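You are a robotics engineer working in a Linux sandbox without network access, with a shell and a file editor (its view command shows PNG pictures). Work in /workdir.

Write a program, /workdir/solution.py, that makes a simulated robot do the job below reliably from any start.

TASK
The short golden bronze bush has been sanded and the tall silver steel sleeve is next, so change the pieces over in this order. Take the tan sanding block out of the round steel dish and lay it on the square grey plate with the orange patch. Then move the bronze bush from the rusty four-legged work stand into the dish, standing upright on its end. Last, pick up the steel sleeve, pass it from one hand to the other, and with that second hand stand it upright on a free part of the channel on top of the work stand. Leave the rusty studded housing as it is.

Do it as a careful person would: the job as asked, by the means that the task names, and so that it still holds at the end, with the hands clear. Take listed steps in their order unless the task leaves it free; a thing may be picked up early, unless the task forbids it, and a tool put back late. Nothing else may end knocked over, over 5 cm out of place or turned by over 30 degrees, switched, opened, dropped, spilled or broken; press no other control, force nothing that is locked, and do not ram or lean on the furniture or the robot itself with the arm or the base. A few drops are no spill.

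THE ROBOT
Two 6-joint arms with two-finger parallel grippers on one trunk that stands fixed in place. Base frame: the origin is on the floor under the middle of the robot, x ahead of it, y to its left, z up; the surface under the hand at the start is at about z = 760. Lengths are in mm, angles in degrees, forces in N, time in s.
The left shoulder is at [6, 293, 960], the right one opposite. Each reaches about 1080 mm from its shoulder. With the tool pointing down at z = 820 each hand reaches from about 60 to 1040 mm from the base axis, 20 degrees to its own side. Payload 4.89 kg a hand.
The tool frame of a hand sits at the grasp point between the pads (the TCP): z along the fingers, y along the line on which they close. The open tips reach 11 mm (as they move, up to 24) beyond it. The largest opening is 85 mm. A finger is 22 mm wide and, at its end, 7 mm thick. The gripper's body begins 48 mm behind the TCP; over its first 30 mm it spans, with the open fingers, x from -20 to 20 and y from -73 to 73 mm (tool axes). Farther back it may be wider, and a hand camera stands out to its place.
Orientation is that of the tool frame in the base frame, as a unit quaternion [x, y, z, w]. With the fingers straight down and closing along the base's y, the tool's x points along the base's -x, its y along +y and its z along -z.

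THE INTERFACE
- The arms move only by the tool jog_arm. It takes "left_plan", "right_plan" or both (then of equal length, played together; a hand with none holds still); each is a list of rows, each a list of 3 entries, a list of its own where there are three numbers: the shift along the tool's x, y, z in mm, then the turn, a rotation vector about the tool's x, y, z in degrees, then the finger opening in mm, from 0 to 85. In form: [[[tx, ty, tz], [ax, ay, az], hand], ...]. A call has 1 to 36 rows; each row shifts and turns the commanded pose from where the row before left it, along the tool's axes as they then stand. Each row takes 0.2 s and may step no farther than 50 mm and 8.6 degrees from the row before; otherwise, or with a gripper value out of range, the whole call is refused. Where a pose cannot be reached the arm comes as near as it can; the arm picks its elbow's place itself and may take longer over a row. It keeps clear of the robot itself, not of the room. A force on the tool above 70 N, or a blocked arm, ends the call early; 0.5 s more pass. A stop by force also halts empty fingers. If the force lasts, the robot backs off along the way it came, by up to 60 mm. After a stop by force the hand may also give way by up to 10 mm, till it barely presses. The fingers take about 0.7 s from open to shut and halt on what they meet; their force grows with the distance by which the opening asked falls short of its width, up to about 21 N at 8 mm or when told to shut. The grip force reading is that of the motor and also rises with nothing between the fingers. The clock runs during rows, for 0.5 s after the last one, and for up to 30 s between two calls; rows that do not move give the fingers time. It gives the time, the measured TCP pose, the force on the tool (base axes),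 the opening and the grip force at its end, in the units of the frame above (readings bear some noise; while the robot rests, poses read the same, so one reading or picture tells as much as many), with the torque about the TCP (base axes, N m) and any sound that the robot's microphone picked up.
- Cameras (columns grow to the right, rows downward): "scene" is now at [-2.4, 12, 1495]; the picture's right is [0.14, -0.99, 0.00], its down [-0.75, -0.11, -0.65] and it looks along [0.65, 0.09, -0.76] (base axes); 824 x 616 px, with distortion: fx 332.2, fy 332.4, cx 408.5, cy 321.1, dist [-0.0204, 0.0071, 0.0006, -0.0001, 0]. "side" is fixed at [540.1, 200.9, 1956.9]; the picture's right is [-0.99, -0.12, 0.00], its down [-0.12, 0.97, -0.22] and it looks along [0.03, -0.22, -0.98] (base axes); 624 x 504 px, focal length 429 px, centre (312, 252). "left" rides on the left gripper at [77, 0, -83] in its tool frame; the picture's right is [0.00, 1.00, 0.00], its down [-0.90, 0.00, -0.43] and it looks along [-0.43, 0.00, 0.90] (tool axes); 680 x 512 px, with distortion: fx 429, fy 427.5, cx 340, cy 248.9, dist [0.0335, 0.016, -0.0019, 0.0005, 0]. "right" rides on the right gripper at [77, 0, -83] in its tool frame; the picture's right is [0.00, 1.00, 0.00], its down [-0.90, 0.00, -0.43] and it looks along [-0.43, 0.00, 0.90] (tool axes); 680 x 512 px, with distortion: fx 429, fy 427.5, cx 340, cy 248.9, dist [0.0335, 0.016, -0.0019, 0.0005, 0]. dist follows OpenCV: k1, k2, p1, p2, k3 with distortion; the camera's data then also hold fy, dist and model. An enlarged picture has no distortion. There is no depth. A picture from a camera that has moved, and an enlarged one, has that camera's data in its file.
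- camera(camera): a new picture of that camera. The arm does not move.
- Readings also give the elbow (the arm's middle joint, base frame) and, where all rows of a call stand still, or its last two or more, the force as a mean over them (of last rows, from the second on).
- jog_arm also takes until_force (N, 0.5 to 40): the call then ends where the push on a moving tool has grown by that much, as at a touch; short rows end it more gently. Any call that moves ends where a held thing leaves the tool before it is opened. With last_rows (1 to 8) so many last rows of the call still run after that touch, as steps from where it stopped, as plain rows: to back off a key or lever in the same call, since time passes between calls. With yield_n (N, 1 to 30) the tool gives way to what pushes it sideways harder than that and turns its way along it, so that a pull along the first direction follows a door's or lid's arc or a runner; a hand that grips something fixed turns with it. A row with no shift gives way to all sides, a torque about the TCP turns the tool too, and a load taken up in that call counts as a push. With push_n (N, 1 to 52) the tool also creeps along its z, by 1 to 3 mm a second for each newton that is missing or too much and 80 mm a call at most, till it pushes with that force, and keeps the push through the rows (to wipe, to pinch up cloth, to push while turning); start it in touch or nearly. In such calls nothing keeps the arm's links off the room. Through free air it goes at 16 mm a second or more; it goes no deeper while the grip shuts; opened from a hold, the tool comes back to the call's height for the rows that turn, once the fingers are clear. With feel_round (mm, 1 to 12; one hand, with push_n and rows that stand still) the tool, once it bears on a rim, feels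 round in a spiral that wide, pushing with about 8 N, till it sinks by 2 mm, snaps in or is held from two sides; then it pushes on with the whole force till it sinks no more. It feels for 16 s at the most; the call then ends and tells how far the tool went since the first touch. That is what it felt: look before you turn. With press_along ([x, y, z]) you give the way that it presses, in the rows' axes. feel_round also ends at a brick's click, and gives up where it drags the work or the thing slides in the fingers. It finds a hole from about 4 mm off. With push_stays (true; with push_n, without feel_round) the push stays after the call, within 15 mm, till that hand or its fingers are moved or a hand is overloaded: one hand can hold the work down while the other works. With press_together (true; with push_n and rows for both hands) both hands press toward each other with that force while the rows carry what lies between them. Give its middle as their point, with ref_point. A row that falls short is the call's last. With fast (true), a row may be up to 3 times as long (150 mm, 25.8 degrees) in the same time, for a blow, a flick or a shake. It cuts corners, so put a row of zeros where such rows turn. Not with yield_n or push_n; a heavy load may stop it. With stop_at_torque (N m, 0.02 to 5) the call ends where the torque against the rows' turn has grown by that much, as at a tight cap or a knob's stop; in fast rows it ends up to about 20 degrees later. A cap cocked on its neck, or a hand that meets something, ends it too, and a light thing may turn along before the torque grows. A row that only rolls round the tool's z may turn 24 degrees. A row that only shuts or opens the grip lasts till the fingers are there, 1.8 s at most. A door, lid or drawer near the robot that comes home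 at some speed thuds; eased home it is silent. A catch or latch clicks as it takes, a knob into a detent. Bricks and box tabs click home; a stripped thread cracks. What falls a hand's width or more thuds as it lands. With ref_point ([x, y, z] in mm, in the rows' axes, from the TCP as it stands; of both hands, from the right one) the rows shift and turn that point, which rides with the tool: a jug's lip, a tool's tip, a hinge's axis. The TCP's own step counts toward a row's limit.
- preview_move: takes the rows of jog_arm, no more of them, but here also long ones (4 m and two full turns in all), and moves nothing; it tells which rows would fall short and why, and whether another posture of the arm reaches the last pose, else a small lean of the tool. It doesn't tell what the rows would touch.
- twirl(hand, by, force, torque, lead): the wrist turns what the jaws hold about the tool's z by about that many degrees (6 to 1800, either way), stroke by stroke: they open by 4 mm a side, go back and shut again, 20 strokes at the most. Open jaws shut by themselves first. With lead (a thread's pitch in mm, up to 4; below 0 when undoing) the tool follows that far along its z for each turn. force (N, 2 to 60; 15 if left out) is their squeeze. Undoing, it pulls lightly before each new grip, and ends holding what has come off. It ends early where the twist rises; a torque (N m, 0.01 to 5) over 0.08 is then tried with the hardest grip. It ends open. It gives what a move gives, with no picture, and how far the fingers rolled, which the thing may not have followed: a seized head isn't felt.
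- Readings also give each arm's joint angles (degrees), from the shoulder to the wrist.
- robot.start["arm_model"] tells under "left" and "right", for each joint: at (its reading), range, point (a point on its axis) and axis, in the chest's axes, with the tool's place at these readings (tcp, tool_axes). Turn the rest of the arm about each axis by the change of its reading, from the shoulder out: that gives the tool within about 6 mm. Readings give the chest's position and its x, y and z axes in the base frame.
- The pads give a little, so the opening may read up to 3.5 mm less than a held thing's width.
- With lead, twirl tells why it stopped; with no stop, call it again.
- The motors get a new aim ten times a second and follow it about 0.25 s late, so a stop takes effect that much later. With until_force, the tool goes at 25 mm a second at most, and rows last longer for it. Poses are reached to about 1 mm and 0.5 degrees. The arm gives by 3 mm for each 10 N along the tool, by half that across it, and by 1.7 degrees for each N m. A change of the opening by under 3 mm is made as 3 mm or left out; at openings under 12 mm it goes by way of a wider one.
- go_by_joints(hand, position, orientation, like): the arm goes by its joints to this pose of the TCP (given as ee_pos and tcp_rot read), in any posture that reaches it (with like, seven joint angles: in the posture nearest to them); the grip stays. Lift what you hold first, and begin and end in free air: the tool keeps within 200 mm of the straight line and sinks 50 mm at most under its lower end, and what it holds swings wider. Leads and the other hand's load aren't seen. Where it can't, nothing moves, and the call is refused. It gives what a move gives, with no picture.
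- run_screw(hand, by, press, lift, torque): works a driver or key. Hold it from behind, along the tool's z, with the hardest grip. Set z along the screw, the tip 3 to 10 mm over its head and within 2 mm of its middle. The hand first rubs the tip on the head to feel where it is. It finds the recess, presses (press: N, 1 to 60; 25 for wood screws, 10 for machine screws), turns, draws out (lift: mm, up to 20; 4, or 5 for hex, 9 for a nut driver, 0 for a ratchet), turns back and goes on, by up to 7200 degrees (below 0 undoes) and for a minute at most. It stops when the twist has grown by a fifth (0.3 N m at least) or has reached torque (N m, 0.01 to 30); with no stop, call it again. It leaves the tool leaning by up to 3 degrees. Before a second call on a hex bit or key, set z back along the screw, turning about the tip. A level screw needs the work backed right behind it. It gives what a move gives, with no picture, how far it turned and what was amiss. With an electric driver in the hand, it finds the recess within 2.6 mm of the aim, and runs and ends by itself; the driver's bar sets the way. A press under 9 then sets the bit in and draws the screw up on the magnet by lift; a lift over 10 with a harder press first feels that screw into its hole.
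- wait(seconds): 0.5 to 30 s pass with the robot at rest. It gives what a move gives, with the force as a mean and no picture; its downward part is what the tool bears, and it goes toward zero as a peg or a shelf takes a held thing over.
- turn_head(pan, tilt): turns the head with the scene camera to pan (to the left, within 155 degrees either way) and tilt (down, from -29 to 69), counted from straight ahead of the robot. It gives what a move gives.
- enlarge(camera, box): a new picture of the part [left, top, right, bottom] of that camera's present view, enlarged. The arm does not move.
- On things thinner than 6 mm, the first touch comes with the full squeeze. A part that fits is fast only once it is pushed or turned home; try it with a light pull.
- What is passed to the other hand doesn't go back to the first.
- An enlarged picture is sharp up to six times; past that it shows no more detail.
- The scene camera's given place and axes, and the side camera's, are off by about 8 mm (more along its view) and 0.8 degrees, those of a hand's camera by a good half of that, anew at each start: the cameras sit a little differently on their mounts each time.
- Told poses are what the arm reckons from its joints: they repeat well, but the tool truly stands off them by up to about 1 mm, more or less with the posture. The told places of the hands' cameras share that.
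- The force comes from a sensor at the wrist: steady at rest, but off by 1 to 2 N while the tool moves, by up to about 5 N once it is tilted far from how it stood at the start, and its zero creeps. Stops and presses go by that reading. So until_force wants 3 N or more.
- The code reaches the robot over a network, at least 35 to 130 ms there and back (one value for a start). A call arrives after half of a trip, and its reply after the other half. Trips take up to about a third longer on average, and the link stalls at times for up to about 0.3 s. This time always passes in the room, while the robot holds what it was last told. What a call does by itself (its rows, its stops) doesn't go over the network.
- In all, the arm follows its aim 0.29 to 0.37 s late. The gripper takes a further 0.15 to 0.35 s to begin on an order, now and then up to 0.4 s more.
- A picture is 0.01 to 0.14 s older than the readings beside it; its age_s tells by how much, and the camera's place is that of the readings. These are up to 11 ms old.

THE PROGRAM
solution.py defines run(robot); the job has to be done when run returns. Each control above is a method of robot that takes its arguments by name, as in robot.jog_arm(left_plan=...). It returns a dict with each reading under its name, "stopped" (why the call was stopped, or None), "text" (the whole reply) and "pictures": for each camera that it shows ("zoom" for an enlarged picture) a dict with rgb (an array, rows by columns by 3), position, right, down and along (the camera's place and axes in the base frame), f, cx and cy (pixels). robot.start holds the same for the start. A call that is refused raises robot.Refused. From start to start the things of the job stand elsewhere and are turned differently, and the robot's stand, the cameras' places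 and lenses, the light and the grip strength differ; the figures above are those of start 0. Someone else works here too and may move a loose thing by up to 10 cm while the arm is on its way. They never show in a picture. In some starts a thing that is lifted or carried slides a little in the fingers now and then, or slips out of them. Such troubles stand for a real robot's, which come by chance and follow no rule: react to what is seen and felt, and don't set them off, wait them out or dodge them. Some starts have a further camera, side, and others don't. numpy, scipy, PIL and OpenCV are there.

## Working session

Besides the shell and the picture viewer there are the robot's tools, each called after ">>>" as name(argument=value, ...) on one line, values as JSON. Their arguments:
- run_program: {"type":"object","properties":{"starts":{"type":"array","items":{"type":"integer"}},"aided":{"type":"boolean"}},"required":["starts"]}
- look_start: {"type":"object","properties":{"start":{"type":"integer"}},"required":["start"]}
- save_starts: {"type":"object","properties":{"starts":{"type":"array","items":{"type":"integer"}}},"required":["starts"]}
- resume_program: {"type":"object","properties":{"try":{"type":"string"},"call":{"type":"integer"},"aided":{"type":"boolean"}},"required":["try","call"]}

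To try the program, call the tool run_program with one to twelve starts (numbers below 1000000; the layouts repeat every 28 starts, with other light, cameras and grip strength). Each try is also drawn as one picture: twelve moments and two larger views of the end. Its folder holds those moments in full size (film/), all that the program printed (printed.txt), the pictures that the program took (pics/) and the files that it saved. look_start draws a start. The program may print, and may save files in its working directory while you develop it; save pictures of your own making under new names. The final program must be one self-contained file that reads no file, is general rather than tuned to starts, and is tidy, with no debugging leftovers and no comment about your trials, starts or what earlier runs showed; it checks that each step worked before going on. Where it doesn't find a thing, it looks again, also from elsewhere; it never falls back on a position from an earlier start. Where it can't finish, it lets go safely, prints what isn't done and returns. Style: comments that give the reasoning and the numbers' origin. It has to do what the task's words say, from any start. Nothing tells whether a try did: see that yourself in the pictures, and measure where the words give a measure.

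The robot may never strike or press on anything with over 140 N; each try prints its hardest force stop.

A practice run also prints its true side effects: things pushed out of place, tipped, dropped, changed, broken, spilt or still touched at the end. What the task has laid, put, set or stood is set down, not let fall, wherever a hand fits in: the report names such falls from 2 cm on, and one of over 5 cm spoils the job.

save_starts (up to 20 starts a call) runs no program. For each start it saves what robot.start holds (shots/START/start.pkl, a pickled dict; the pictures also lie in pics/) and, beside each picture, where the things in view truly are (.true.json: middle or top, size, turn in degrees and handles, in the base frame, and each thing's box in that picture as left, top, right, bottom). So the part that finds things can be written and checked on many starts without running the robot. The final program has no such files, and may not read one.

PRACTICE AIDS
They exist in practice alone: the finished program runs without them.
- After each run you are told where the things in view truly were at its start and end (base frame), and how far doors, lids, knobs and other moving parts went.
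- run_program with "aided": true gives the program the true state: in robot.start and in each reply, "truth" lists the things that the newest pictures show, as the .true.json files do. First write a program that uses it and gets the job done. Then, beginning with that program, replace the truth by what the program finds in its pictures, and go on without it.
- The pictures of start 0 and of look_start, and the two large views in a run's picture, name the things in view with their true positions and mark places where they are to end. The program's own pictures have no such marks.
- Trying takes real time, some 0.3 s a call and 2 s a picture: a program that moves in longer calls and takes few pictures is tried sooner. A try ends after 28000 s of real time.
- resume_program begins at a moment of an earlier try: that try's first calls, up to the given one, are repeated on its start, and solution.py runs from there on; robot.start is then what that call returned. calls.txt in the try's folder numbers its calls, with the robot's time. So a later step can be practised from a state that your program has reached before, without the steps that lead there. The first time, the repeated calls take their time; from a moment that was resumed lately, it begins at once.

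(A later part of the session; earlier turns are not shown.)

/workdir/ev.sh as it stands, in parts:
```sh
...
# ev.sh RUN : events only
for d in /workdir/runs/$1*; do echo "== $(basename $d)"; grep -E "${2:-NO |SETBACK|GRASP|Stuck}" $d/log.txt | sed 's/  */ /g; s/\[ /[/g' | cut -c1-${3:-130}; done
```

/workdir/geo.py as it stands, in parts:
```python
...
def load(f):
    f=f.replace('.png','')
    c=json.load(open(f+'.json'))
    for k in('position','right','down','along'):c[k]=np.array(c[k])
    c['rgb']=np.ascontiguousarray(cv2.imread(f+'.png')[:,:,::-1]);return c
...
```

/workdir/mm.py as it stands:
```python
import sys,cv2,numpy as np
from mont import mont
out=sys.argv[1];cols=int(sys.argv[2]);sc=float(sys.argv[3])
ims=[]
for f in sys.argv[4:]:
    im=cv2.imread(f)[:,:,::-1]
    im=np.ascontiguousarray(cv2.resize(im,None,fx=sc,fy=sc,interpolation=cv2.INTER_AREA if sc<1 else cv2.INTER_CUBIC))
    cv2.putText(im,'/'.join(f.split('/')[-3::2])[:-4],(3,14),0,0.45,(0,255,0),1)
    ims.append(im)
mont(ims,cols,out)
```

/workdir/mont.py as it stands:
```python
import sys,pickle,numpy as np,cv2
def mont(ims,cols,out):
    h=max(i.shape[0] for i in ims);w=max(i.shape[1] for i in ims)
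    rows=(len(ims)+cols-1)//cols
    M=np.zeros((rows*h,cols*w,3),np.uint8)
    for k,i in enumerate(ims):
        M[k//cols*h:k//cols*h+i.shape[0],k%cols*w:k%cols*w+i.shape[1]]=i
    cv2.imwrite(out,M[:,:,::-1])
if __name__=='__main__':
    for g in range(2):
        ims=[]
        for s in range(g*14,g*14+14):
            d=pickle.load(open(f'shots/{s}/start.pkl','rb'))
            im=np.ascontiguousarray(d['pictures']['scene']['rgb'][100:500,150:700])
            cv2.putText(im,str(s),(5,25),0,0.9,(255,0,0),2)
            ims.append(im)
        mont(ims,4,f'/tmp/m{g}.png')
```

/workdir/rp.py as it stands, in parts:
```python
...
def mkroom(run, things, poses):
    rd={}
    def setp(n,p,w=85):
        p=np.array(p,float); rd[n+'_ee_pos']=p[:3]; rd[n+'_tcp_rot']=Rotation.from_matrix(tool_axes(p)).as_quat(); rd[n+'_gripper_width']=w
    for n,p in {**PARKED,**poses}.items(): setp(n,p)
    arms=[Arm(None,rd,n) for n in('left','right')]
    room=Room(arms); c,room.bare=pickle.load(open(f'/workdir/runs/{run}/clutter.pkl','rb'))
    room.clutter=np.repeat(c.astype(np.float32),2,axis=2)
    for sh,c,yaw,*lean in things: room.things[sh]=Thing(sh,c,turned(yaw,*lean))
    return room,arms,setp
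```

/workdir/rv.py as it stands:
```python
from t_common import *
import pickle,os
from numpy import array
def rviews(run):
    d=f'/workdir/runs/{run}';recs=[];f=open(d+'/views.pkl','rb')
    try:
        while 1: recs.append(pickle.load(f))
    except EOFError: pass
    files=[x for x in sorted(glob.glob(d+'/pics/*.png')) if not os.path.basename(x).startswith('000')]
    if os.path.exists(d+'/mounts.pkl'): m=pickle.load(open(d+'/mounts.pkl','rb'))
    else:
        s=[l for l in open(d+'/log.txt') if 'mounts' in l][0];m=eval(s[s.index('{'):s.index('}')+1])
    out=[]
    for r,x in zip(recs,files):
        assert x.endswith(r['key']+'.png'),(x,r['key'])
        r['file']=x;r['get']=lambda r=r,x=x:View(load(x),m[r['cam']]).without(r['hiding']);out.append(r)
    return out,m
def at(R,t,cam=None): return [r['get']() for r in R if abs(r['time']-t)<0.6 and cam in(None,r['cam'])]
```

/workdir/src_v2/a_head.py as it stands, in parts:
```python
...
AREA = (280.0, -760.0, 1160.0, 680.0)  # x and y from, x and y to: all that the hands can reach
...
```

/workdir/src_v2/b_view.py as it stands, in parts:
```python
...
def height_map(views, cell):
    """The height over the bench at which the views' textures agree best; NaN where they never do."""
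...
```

View /workdir/runs/018_start0/film.png

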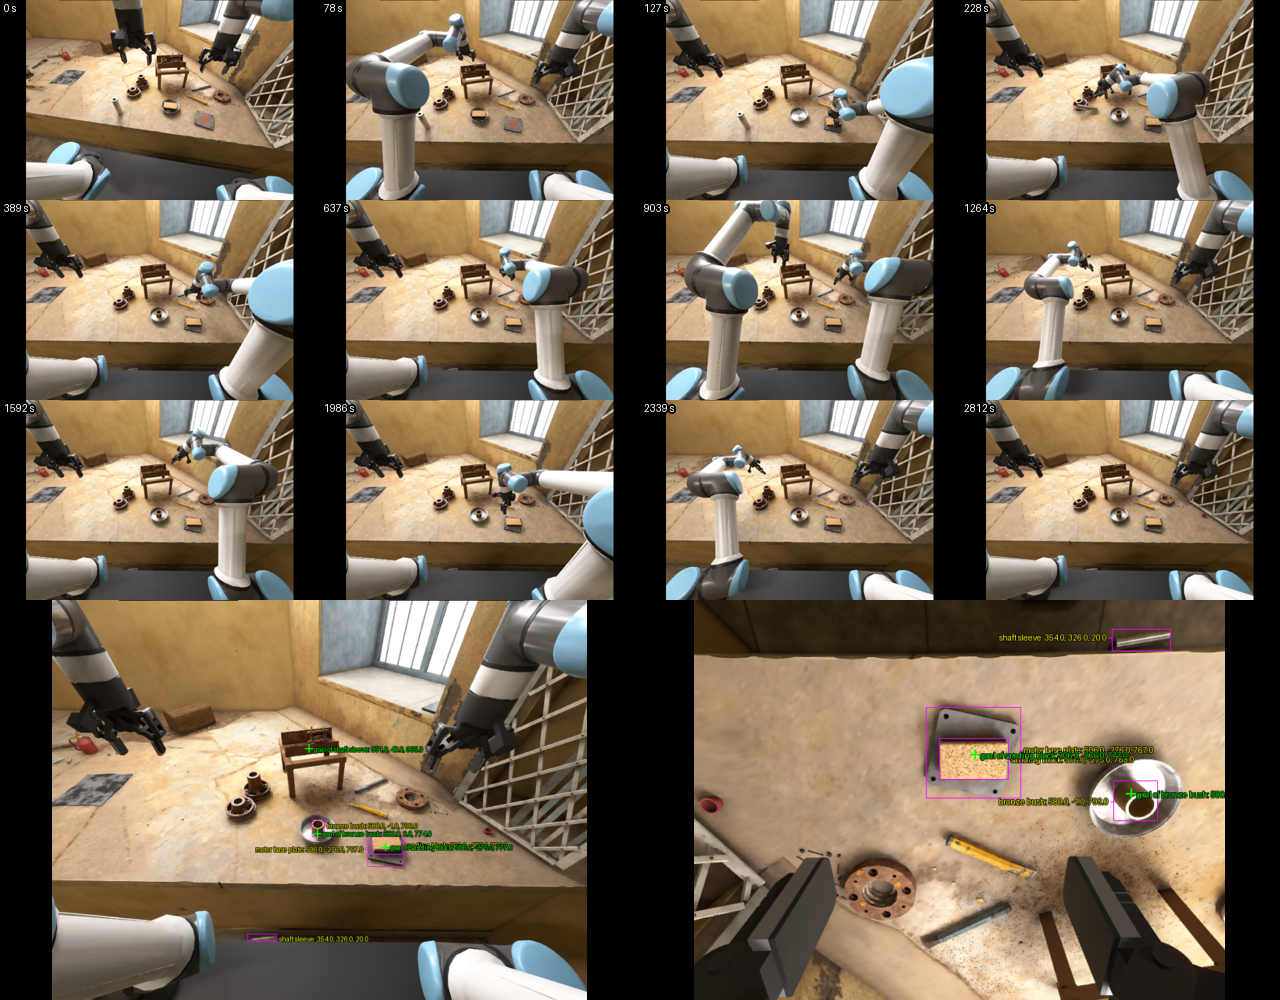

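```bash
cd /workdir && for s in 12 3 14; do echo == $s; grep -B3 -A3 -E "SETBACK" runs/018_start$s/log.txt | sed 's/  */ /g; s/\[ /[/g' | cut -c1-250; done
```

```text
== 12
[204.0] jog right 4 [442.4 202.7 920.5 90. 45. ] w39.6 F[-0.5 -1.3 -10.6] 
[204.0] route right 13 rows to [759.5 54.5 953.7 105. 45. ] gap [30. 48. 45. 45. 45. 45. 45. 43. 37. 34. 34. 35. 37.] via [[451, 208, 935], [516, 241, 950], [600, 270, 950], [683, 253, 950], [726, 186, 950], [745, 122, 950], [759, 55, 954]] 
[207.6] jog right 13 [479.8 222.4 953.4 91. 45.3] w40.0 F[0.2 -1.1 1. ] stopped in row 3 (right hand): the force on the tool changed 
[207.6] SETBACK the steel sleeve touched something on its way
[212.5] jog right 10 [479.6 220.6 956.9 91. 45. ] w0.0 F[-0.1 -1. 0.5] stopped in row 2 (right hand): the force on the tool changed 
[212.5] route right 21 rows to [400. -300. 1230. 0. 0.] gap [9. 27. 72. 83. 89. 97. 100. 100. 100. 100. 100.] 
[217.7] jog right 21 [401.4 -300.4 1228.2 0.2 0.2] w0.0 F[0. 0.3 0. ] 
--
[250.4] jog right 4 [476.7 221.5 919.9 70. 45.1] w39.6 F[-0.7 -0.5 -11.7] 
[250.4] route right 12 rows to [759.5 54.5 953.7 105. 45. ] gap [30. 47. 38. 33. 32. 32. 33. 37. 42. 45. 43. 37.] via [[484, 222, 935], [546, 224, 950], [605, 217, 950], [656, 196, 950], [703, 153, 950], [744, 86, 950]] 
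[258.4] jog right 12 [625. 211.1 953.7 84.4 45.7] w40.0 F[1.4 -0.4 5.3] stopped in row 7 (right hand): the force on the tool changed 
[258.4] SETBACK the steel sleeve touched something on its way
[266.4] jog right 10 [622.5 184.2 1038.8 84.8 45.2] w0.0 F[-0.6 -0.8 -0.1] 
[266.4] route right 17 rows to [400. -300. 1230. 0. 0.] gap [82. 100. 100. 100. 100. 100. 100. 100. 100.] 
[270.5] jog right 17 [399.3 -299.7 1229.8 -0.2 -0.1] w0.0 F[0. 0.4 0.2] 
--
[301.9] jog right 4 [620.8 215.5 920.8 70.3 44.9] w40.0 F[-0.5 -0.8 -11.6] 
[301.9] route right 10 rows to [759.5 54.5 953.7 105. 45. ] gap [31. 30. 33. 31. 32. 35. 34. 44. 45. 37.] via [[624, 211, 937], [632, 203, 960], [644, 188, 974], [659, 171, 974], [673, 154, 974], [689, 136, 974], [703, 120, 960], [719, 101, 950], [74
[303.5] jog right 10 [622.3 214.9 927.1 70.3 45.2] w41.5 F[-2.3 0.2 0.8] stopped in row 1 (right hand): the force on the tool changed 
[303.5] SETBACK the steel sleeve touched something on its way
[307.1] check_load sleeve[622.6 221. 845.8] lean1 yaw70 s0.00 in tool [52.8 -0.2 60.8] s0.68 
[307.1] tracked 2v OK stand[949.8 139.1 965. ] lean0 yaw15 s0.58 d[-0.9 -0.2 0. ] vis2.0 far0.58@1 
[307.1] tracked 2v OK dish[578.9 98.9 774. ] lean0 yaw0 s0.61 d[-0. 0.3 0. ] vis1.8 far0.61@0 
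== 3
[201.7] jog right 4 [450.7 133.2 920.3 159.7 45.1] w40.0 F[0.9 -0.4 -9.4] 
[201.7] route right 13 rows to [735.5 142.5 953.7 105. 45. ] gap [28. 46. 46. 45. 45. 45. 45. 45. 45. 45. 45. 45. 49.] via [[455, 141, 933], [486, 193, 950], [529, 254, 950], [585, 287, 950], [644, 262, 950], [692, 206, 950], [735, 143, 954]] 
[217.2] jog right 13 [689. 211.8 950.2 113.6 44.9] w40.0 F[0.6 -0.7 -9.4] stopped in row 12 (right hand): the force on the tool change 
[217.2] SETBACK the steel sleeve touched something on its way
[220.8] check_load sleeve[686.8 216.4 883.2] lean1 yaw113 s0.00 in tool [43.5 0. 51. ] s0.67 
[220.8] tracked 2v OK dish[628.6 -0.2 774. ] lean0 yaw0 s0.64 d[-0.1 0.2 0. ] vis2.0 far0.64@0 
[220.8] tracked 2v OK bush[628.3 -1.1 799. ] lean0 yaw60 s0.73 d[-0.5 -0.1 0. ] vis2.0 far0.73@0 
--
[253.6] jog left 4 [729.7 151.7 921.5 -60.1 59.7] w39.2 F[-1.2 -1. -13.5] 
[253.6] route left 15 rows to [975. 111.5 1157.7 -30. 60.8] gap [26. 53. 59. 51. 41. 33. 34. 39. 39. 31. 28. 28. 29. 32. 26.] via [[730, 152, 935], [764, 146, 996], [787, 142, 1076], [806, 139, 1135], [858, 131, 1170], [902, 123, 1190], [948, 116, 11
[255.0] jog left 15 [730. 152.3 924.1 -60.1 60.1] w40.0 F[-1.1 -1. -1.8] stopped in row 1 (left hand): the force on the tool changed 
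[255.0] SETBACK the steel sleeve touched something on its way
[258.5] check_load sleeve[732.9 146.3 843.1] lean0 yaw-60 s0.00 in tool [66.5 -0.1 46. ] s0.64 
[258.5] tracked 2v OK stand[999.1 39.9 965. ] lean0 yaw15 s0.74 d[-1.3 0.6 0. ] vis2.0 far0.74@1 
[258.5] tracked 2v OK dish[628.5 -0.2 774. ] lean0 yaw0 s0.64 d[-0.2 0.2 0. ] vis2.0 far0.64@0 
--
[260.9] jog left 4 [730. 152. 936.1 -60.1 60.1] w39.2 F[-0.6 -0.1 -1.6] 
[260.9] route left 15 rows to [976.3 110.7 1170.6 -30. 60. ] gap [30. 61. 63. 51. 40. 33. 33. 41. 36. 30. 27. 27. 29. 32. 26.] via [[731, 152, 952], [764, 146, 1020], [787, 142, 1098], [813, 138, 1150], [863, 130, 1184], [906, 123, 1202], [950, 115, 
[262.3] jog left 15 [729.9 151.8 936.1 -60.1 60. ] w39.2 F[-2.3 -0.6 -1.7] stopped in row 1 (left hand): the force on the tool changed 
[262.3] SETBACK the steel sleeve touched something on its way
[265.8] check_load sleeve[732.9 145.8 843.5] lean0 yaw-60 s0.00 in tool [76.7 -0.1 52.2] s0.60 
[265.8] tracked 2v OK stand[999.1 39.9 965. ] lean0 yaw15 s0.74 d[-1.3 0.5 0. ] vis2.0 far0.74@1 
[265.8] tracked 2v OK dish[628.5 -0.2 774. ] lean0 yaw0 s0.63 d[-0.2 0.2 0. ] vis2.0 far0.63@0 
--
[268.2] jog left 4 [730.2 151.9 948. -60.1 59.9] w39.2 F[-1. -0.7 -13.6] 
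[268.2] route left 15 rows to [976. 110.9 1182.5 -30. 60.2] gap [30. 61. 63. 51. 40. 33. 33. 41. 36. 30. 27. 27. 29. 32. 26.] via [[731, 152, 964], [764, 146, 1031], [787, 142, 1109], [812, 138, 1162], [862, 130, 1196], [905, 123, 1214], [949, 115, 1
[270.1] jog left 15 [730.8 152. 964.1 -60.1 60.1] w39.5 F[-0.8 -0.8 -1.6] stopped in row 2 (left hand): the force on the tool changed 
[270.1] SETBACK the steel sleeve touched something on its way
[277.9] jog left 9 [712.7 181.6 1043.5 -60.1 60. ] w0.0 F[-1.2 -0.7 -1.9] 
[277.9] route left 14 rows to [450. 420. 1230. 0. 0.] gap [100. 100. 100. 100. 100. 100. 100. 100. 100. 100. 100. 100. 100. 100.] 
[281.4] jog left 14 [448.9 419. 1230.3 0.1 0.3] w0.0 F[-0.2 -0.7 -0.3] 
== 14
[95.2] plan 60 grey plate [431.7 -235.1 774. ] lean0 
[96.7] jog right 4 [530.9 53.3 820.8 90. -10.1] w62.0 F[0.2 -0.6 -1.4] 
[96.7] route right 15 rows to [432.2 -232.1 833.7 80. -10.3] gap [8. 10. 15. 25. 31. 31. 31. 31. 34. 43. 32. 28. 28. 28. 28.] via [[531, 53, 827], [531, 53, 842], [523, 31, 866], [504, -24, 866], [485, -79, 866], [466, -134, 838], [449, -183, 834], [
[98.6] SETBACK what was held has slipped out of the fingers
[98.6] jog RAISED Setback('what was held has slipped out of the fingers')
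[106.8] jog right 10 [530.7 58.6 949.3 90. -10. ] w0.0 F[-0.1 -0.8 -0.7] 
[106.8] route right 15 rows to [400. -300. 1230. 0. 0.] gap [87. 83. 92. 99. 100. 100. 100. 100. 100. 100. 100. 100. 100. 100. 100.] 
```

```bash
cd /workdir && ls runs/018_start0/film; cat > t3.py <<'E'
from rv import *
ims=[]
for run in ['018_start0','018_start12','018_start3','018_start13']:
    R,m=rviews(run); V=[r['get']() for r in R[1:11]]
    h=height_map(V,2.5)
    im=cv2.applyColorMap(np.clip(np.nan_to_num(h)*2,0,255).astype(np.uint8),cv2.COLORMAP_JET)[:,:,::-1].copy(); im[np.isnan(h)]=0
    c,bare=pickle.load(open(f'runs/{run}/clutter.pkl','rb'))
    b=cv2.resize((bare.T>0).astype(np.uint8),im.shape[1::-1],interpolation=0)
    cs,_=cv2.findContours(b,cv2.RETR_LIST,1); cv2.drawContours(im,cs,-1,(255,255,255),1)
    im=np.ascontiguousarray(np.rot90(im[:, :],1)[:, ::-1])
    for y in range(-700,700,100): u=int((AREA[3]-y)/2.5); cv2.putText(im,str(y),(u-10,12),0,.3,(255,255,0)); im[14:20,u]=255
    for x in range(300,1200,100): v=int((AREA[2]-x)/2.5); cv2.putText(im,str(x),(0,v),0,.3,(255,255,0))
    ims.append(im)
mont(ims,2,'o.png')
E
python t3.py; python mm.py o2.png 2 1 runs/018_start0/film/*228* start0/pics/000_side.png
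```

```text
00_0s.png
01_78s.png
02_127s.png
03_228s.png
04_389s.png
05_637s.png
06_903s.png
07_1264s.png
08_1592s.png
09_1986s.png
10_2339s.png
11_2812s.pngTraceback (most recent call last):
  File "/workdir/t3.py", line 4, in <module>
    R,m=rviews(run); V=[r['get']() for r in R[1:11]]
        ~~~~~~^^^^^
  File "/workdir/rv.py", line 15, in rviews
    assert x.endswith(r['key']+'.png'),(x,r['key'])
           ~~~~~~~~~~^^^^^^^^^^^^^^^^^
AssertionError: ('/workdir/runs/018_start0/pics/1000_right.png', 'left')
```

View /workdir/o.png

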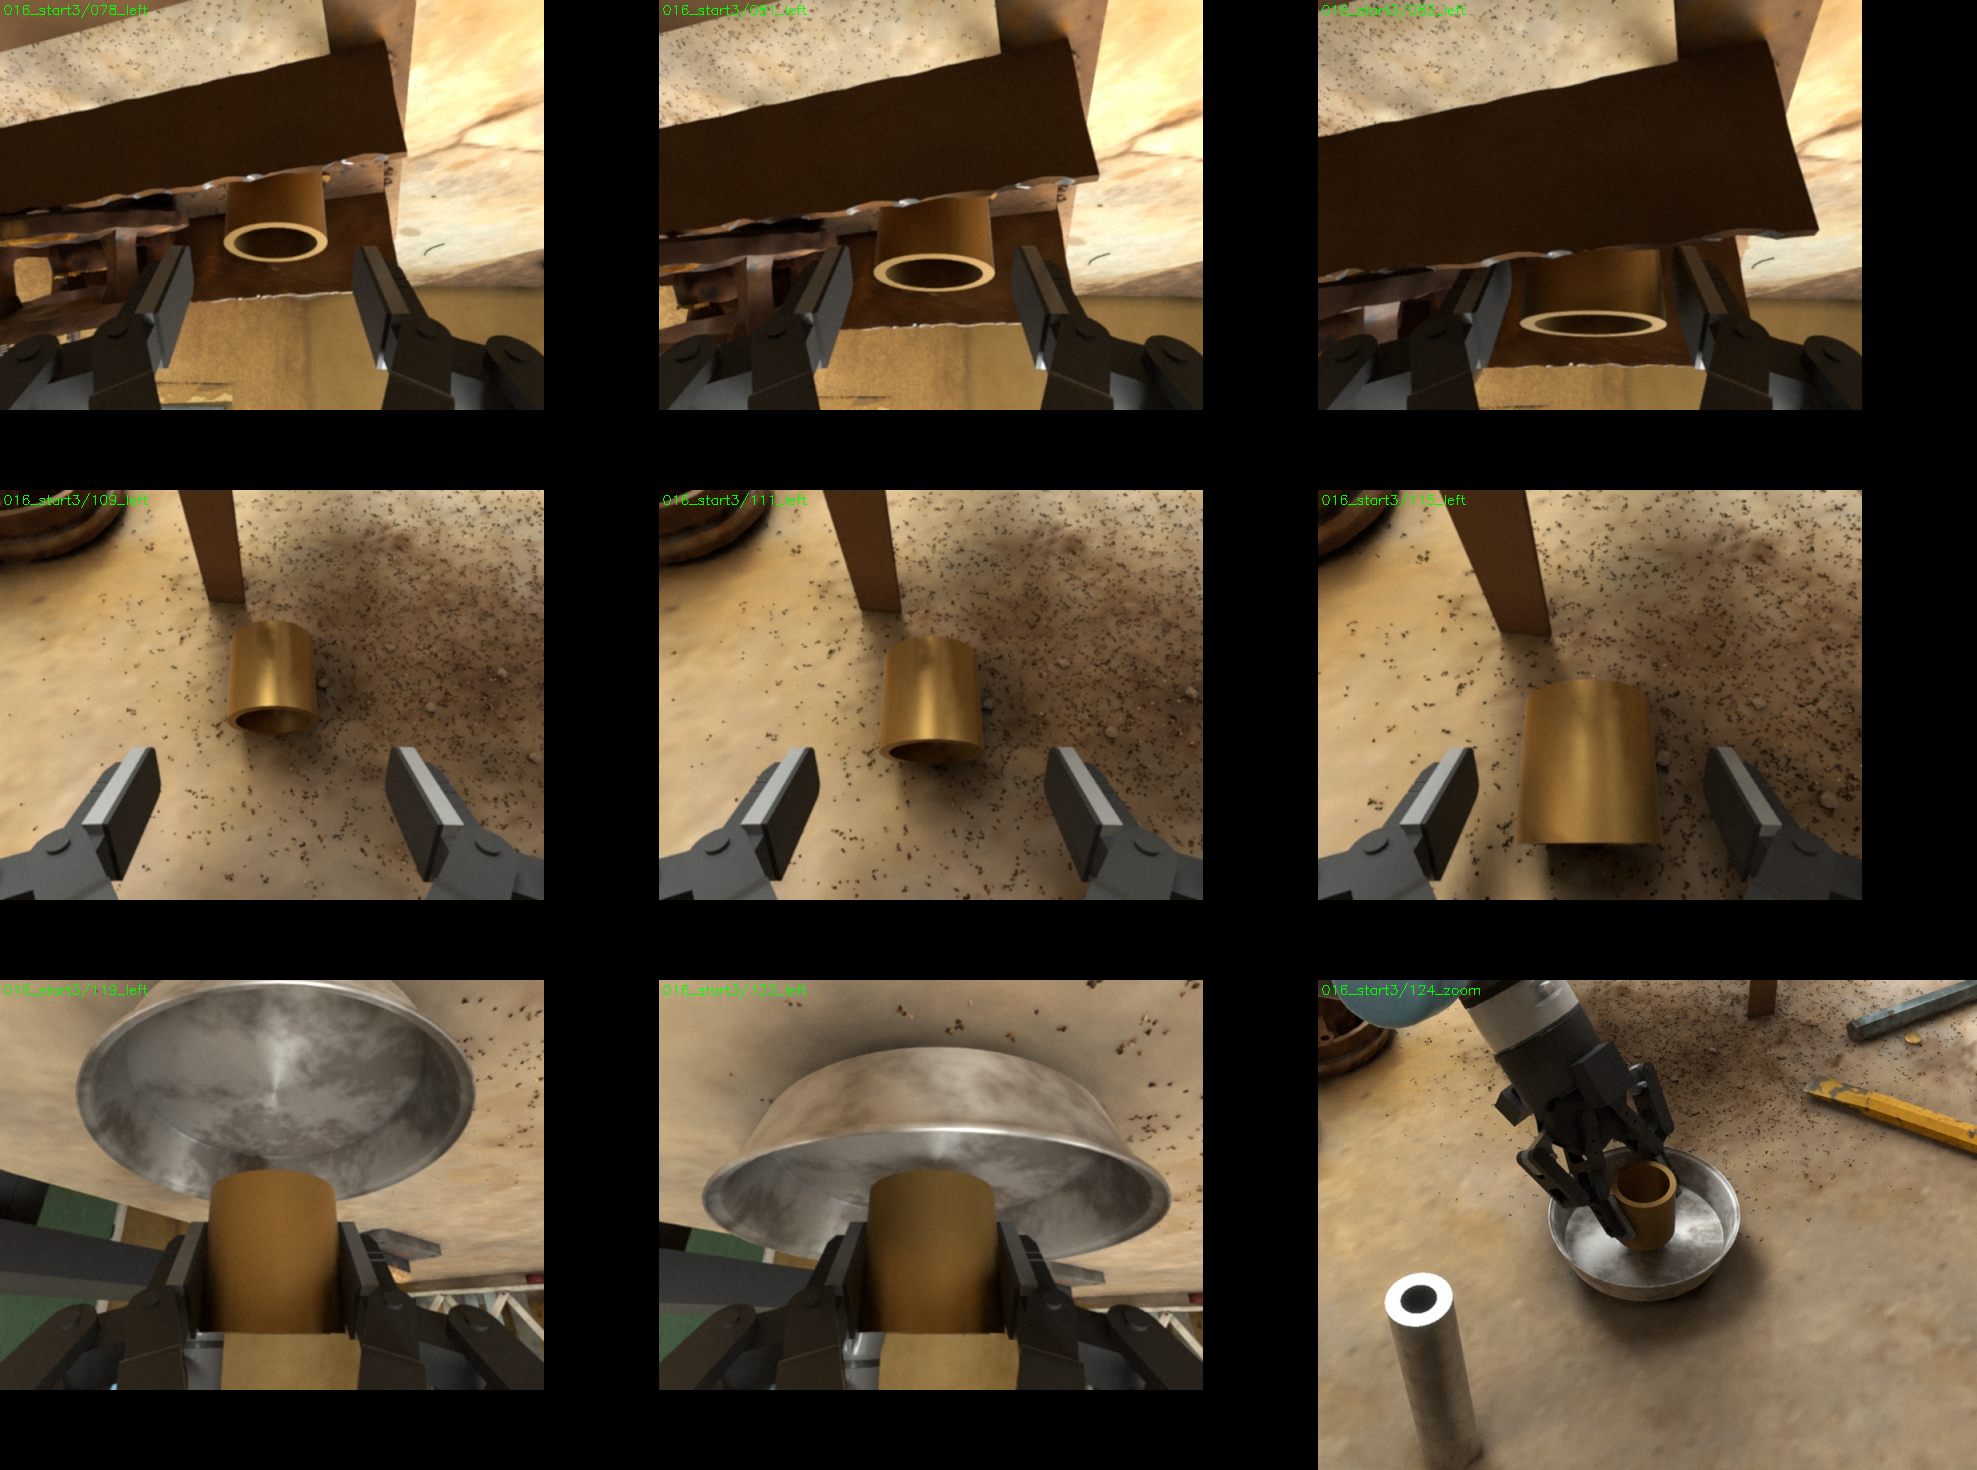

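```bash
cd /workdir && sed -i "s|sorted(glob.glob(d+'/pics/\*.png'))|sorted(glob.glob(d+'/pics/*.png'),key=lambda x:int(os.path.basename(x).split('_')[0]))|" rv.py && python t3.py
```

```text
(no output)
```

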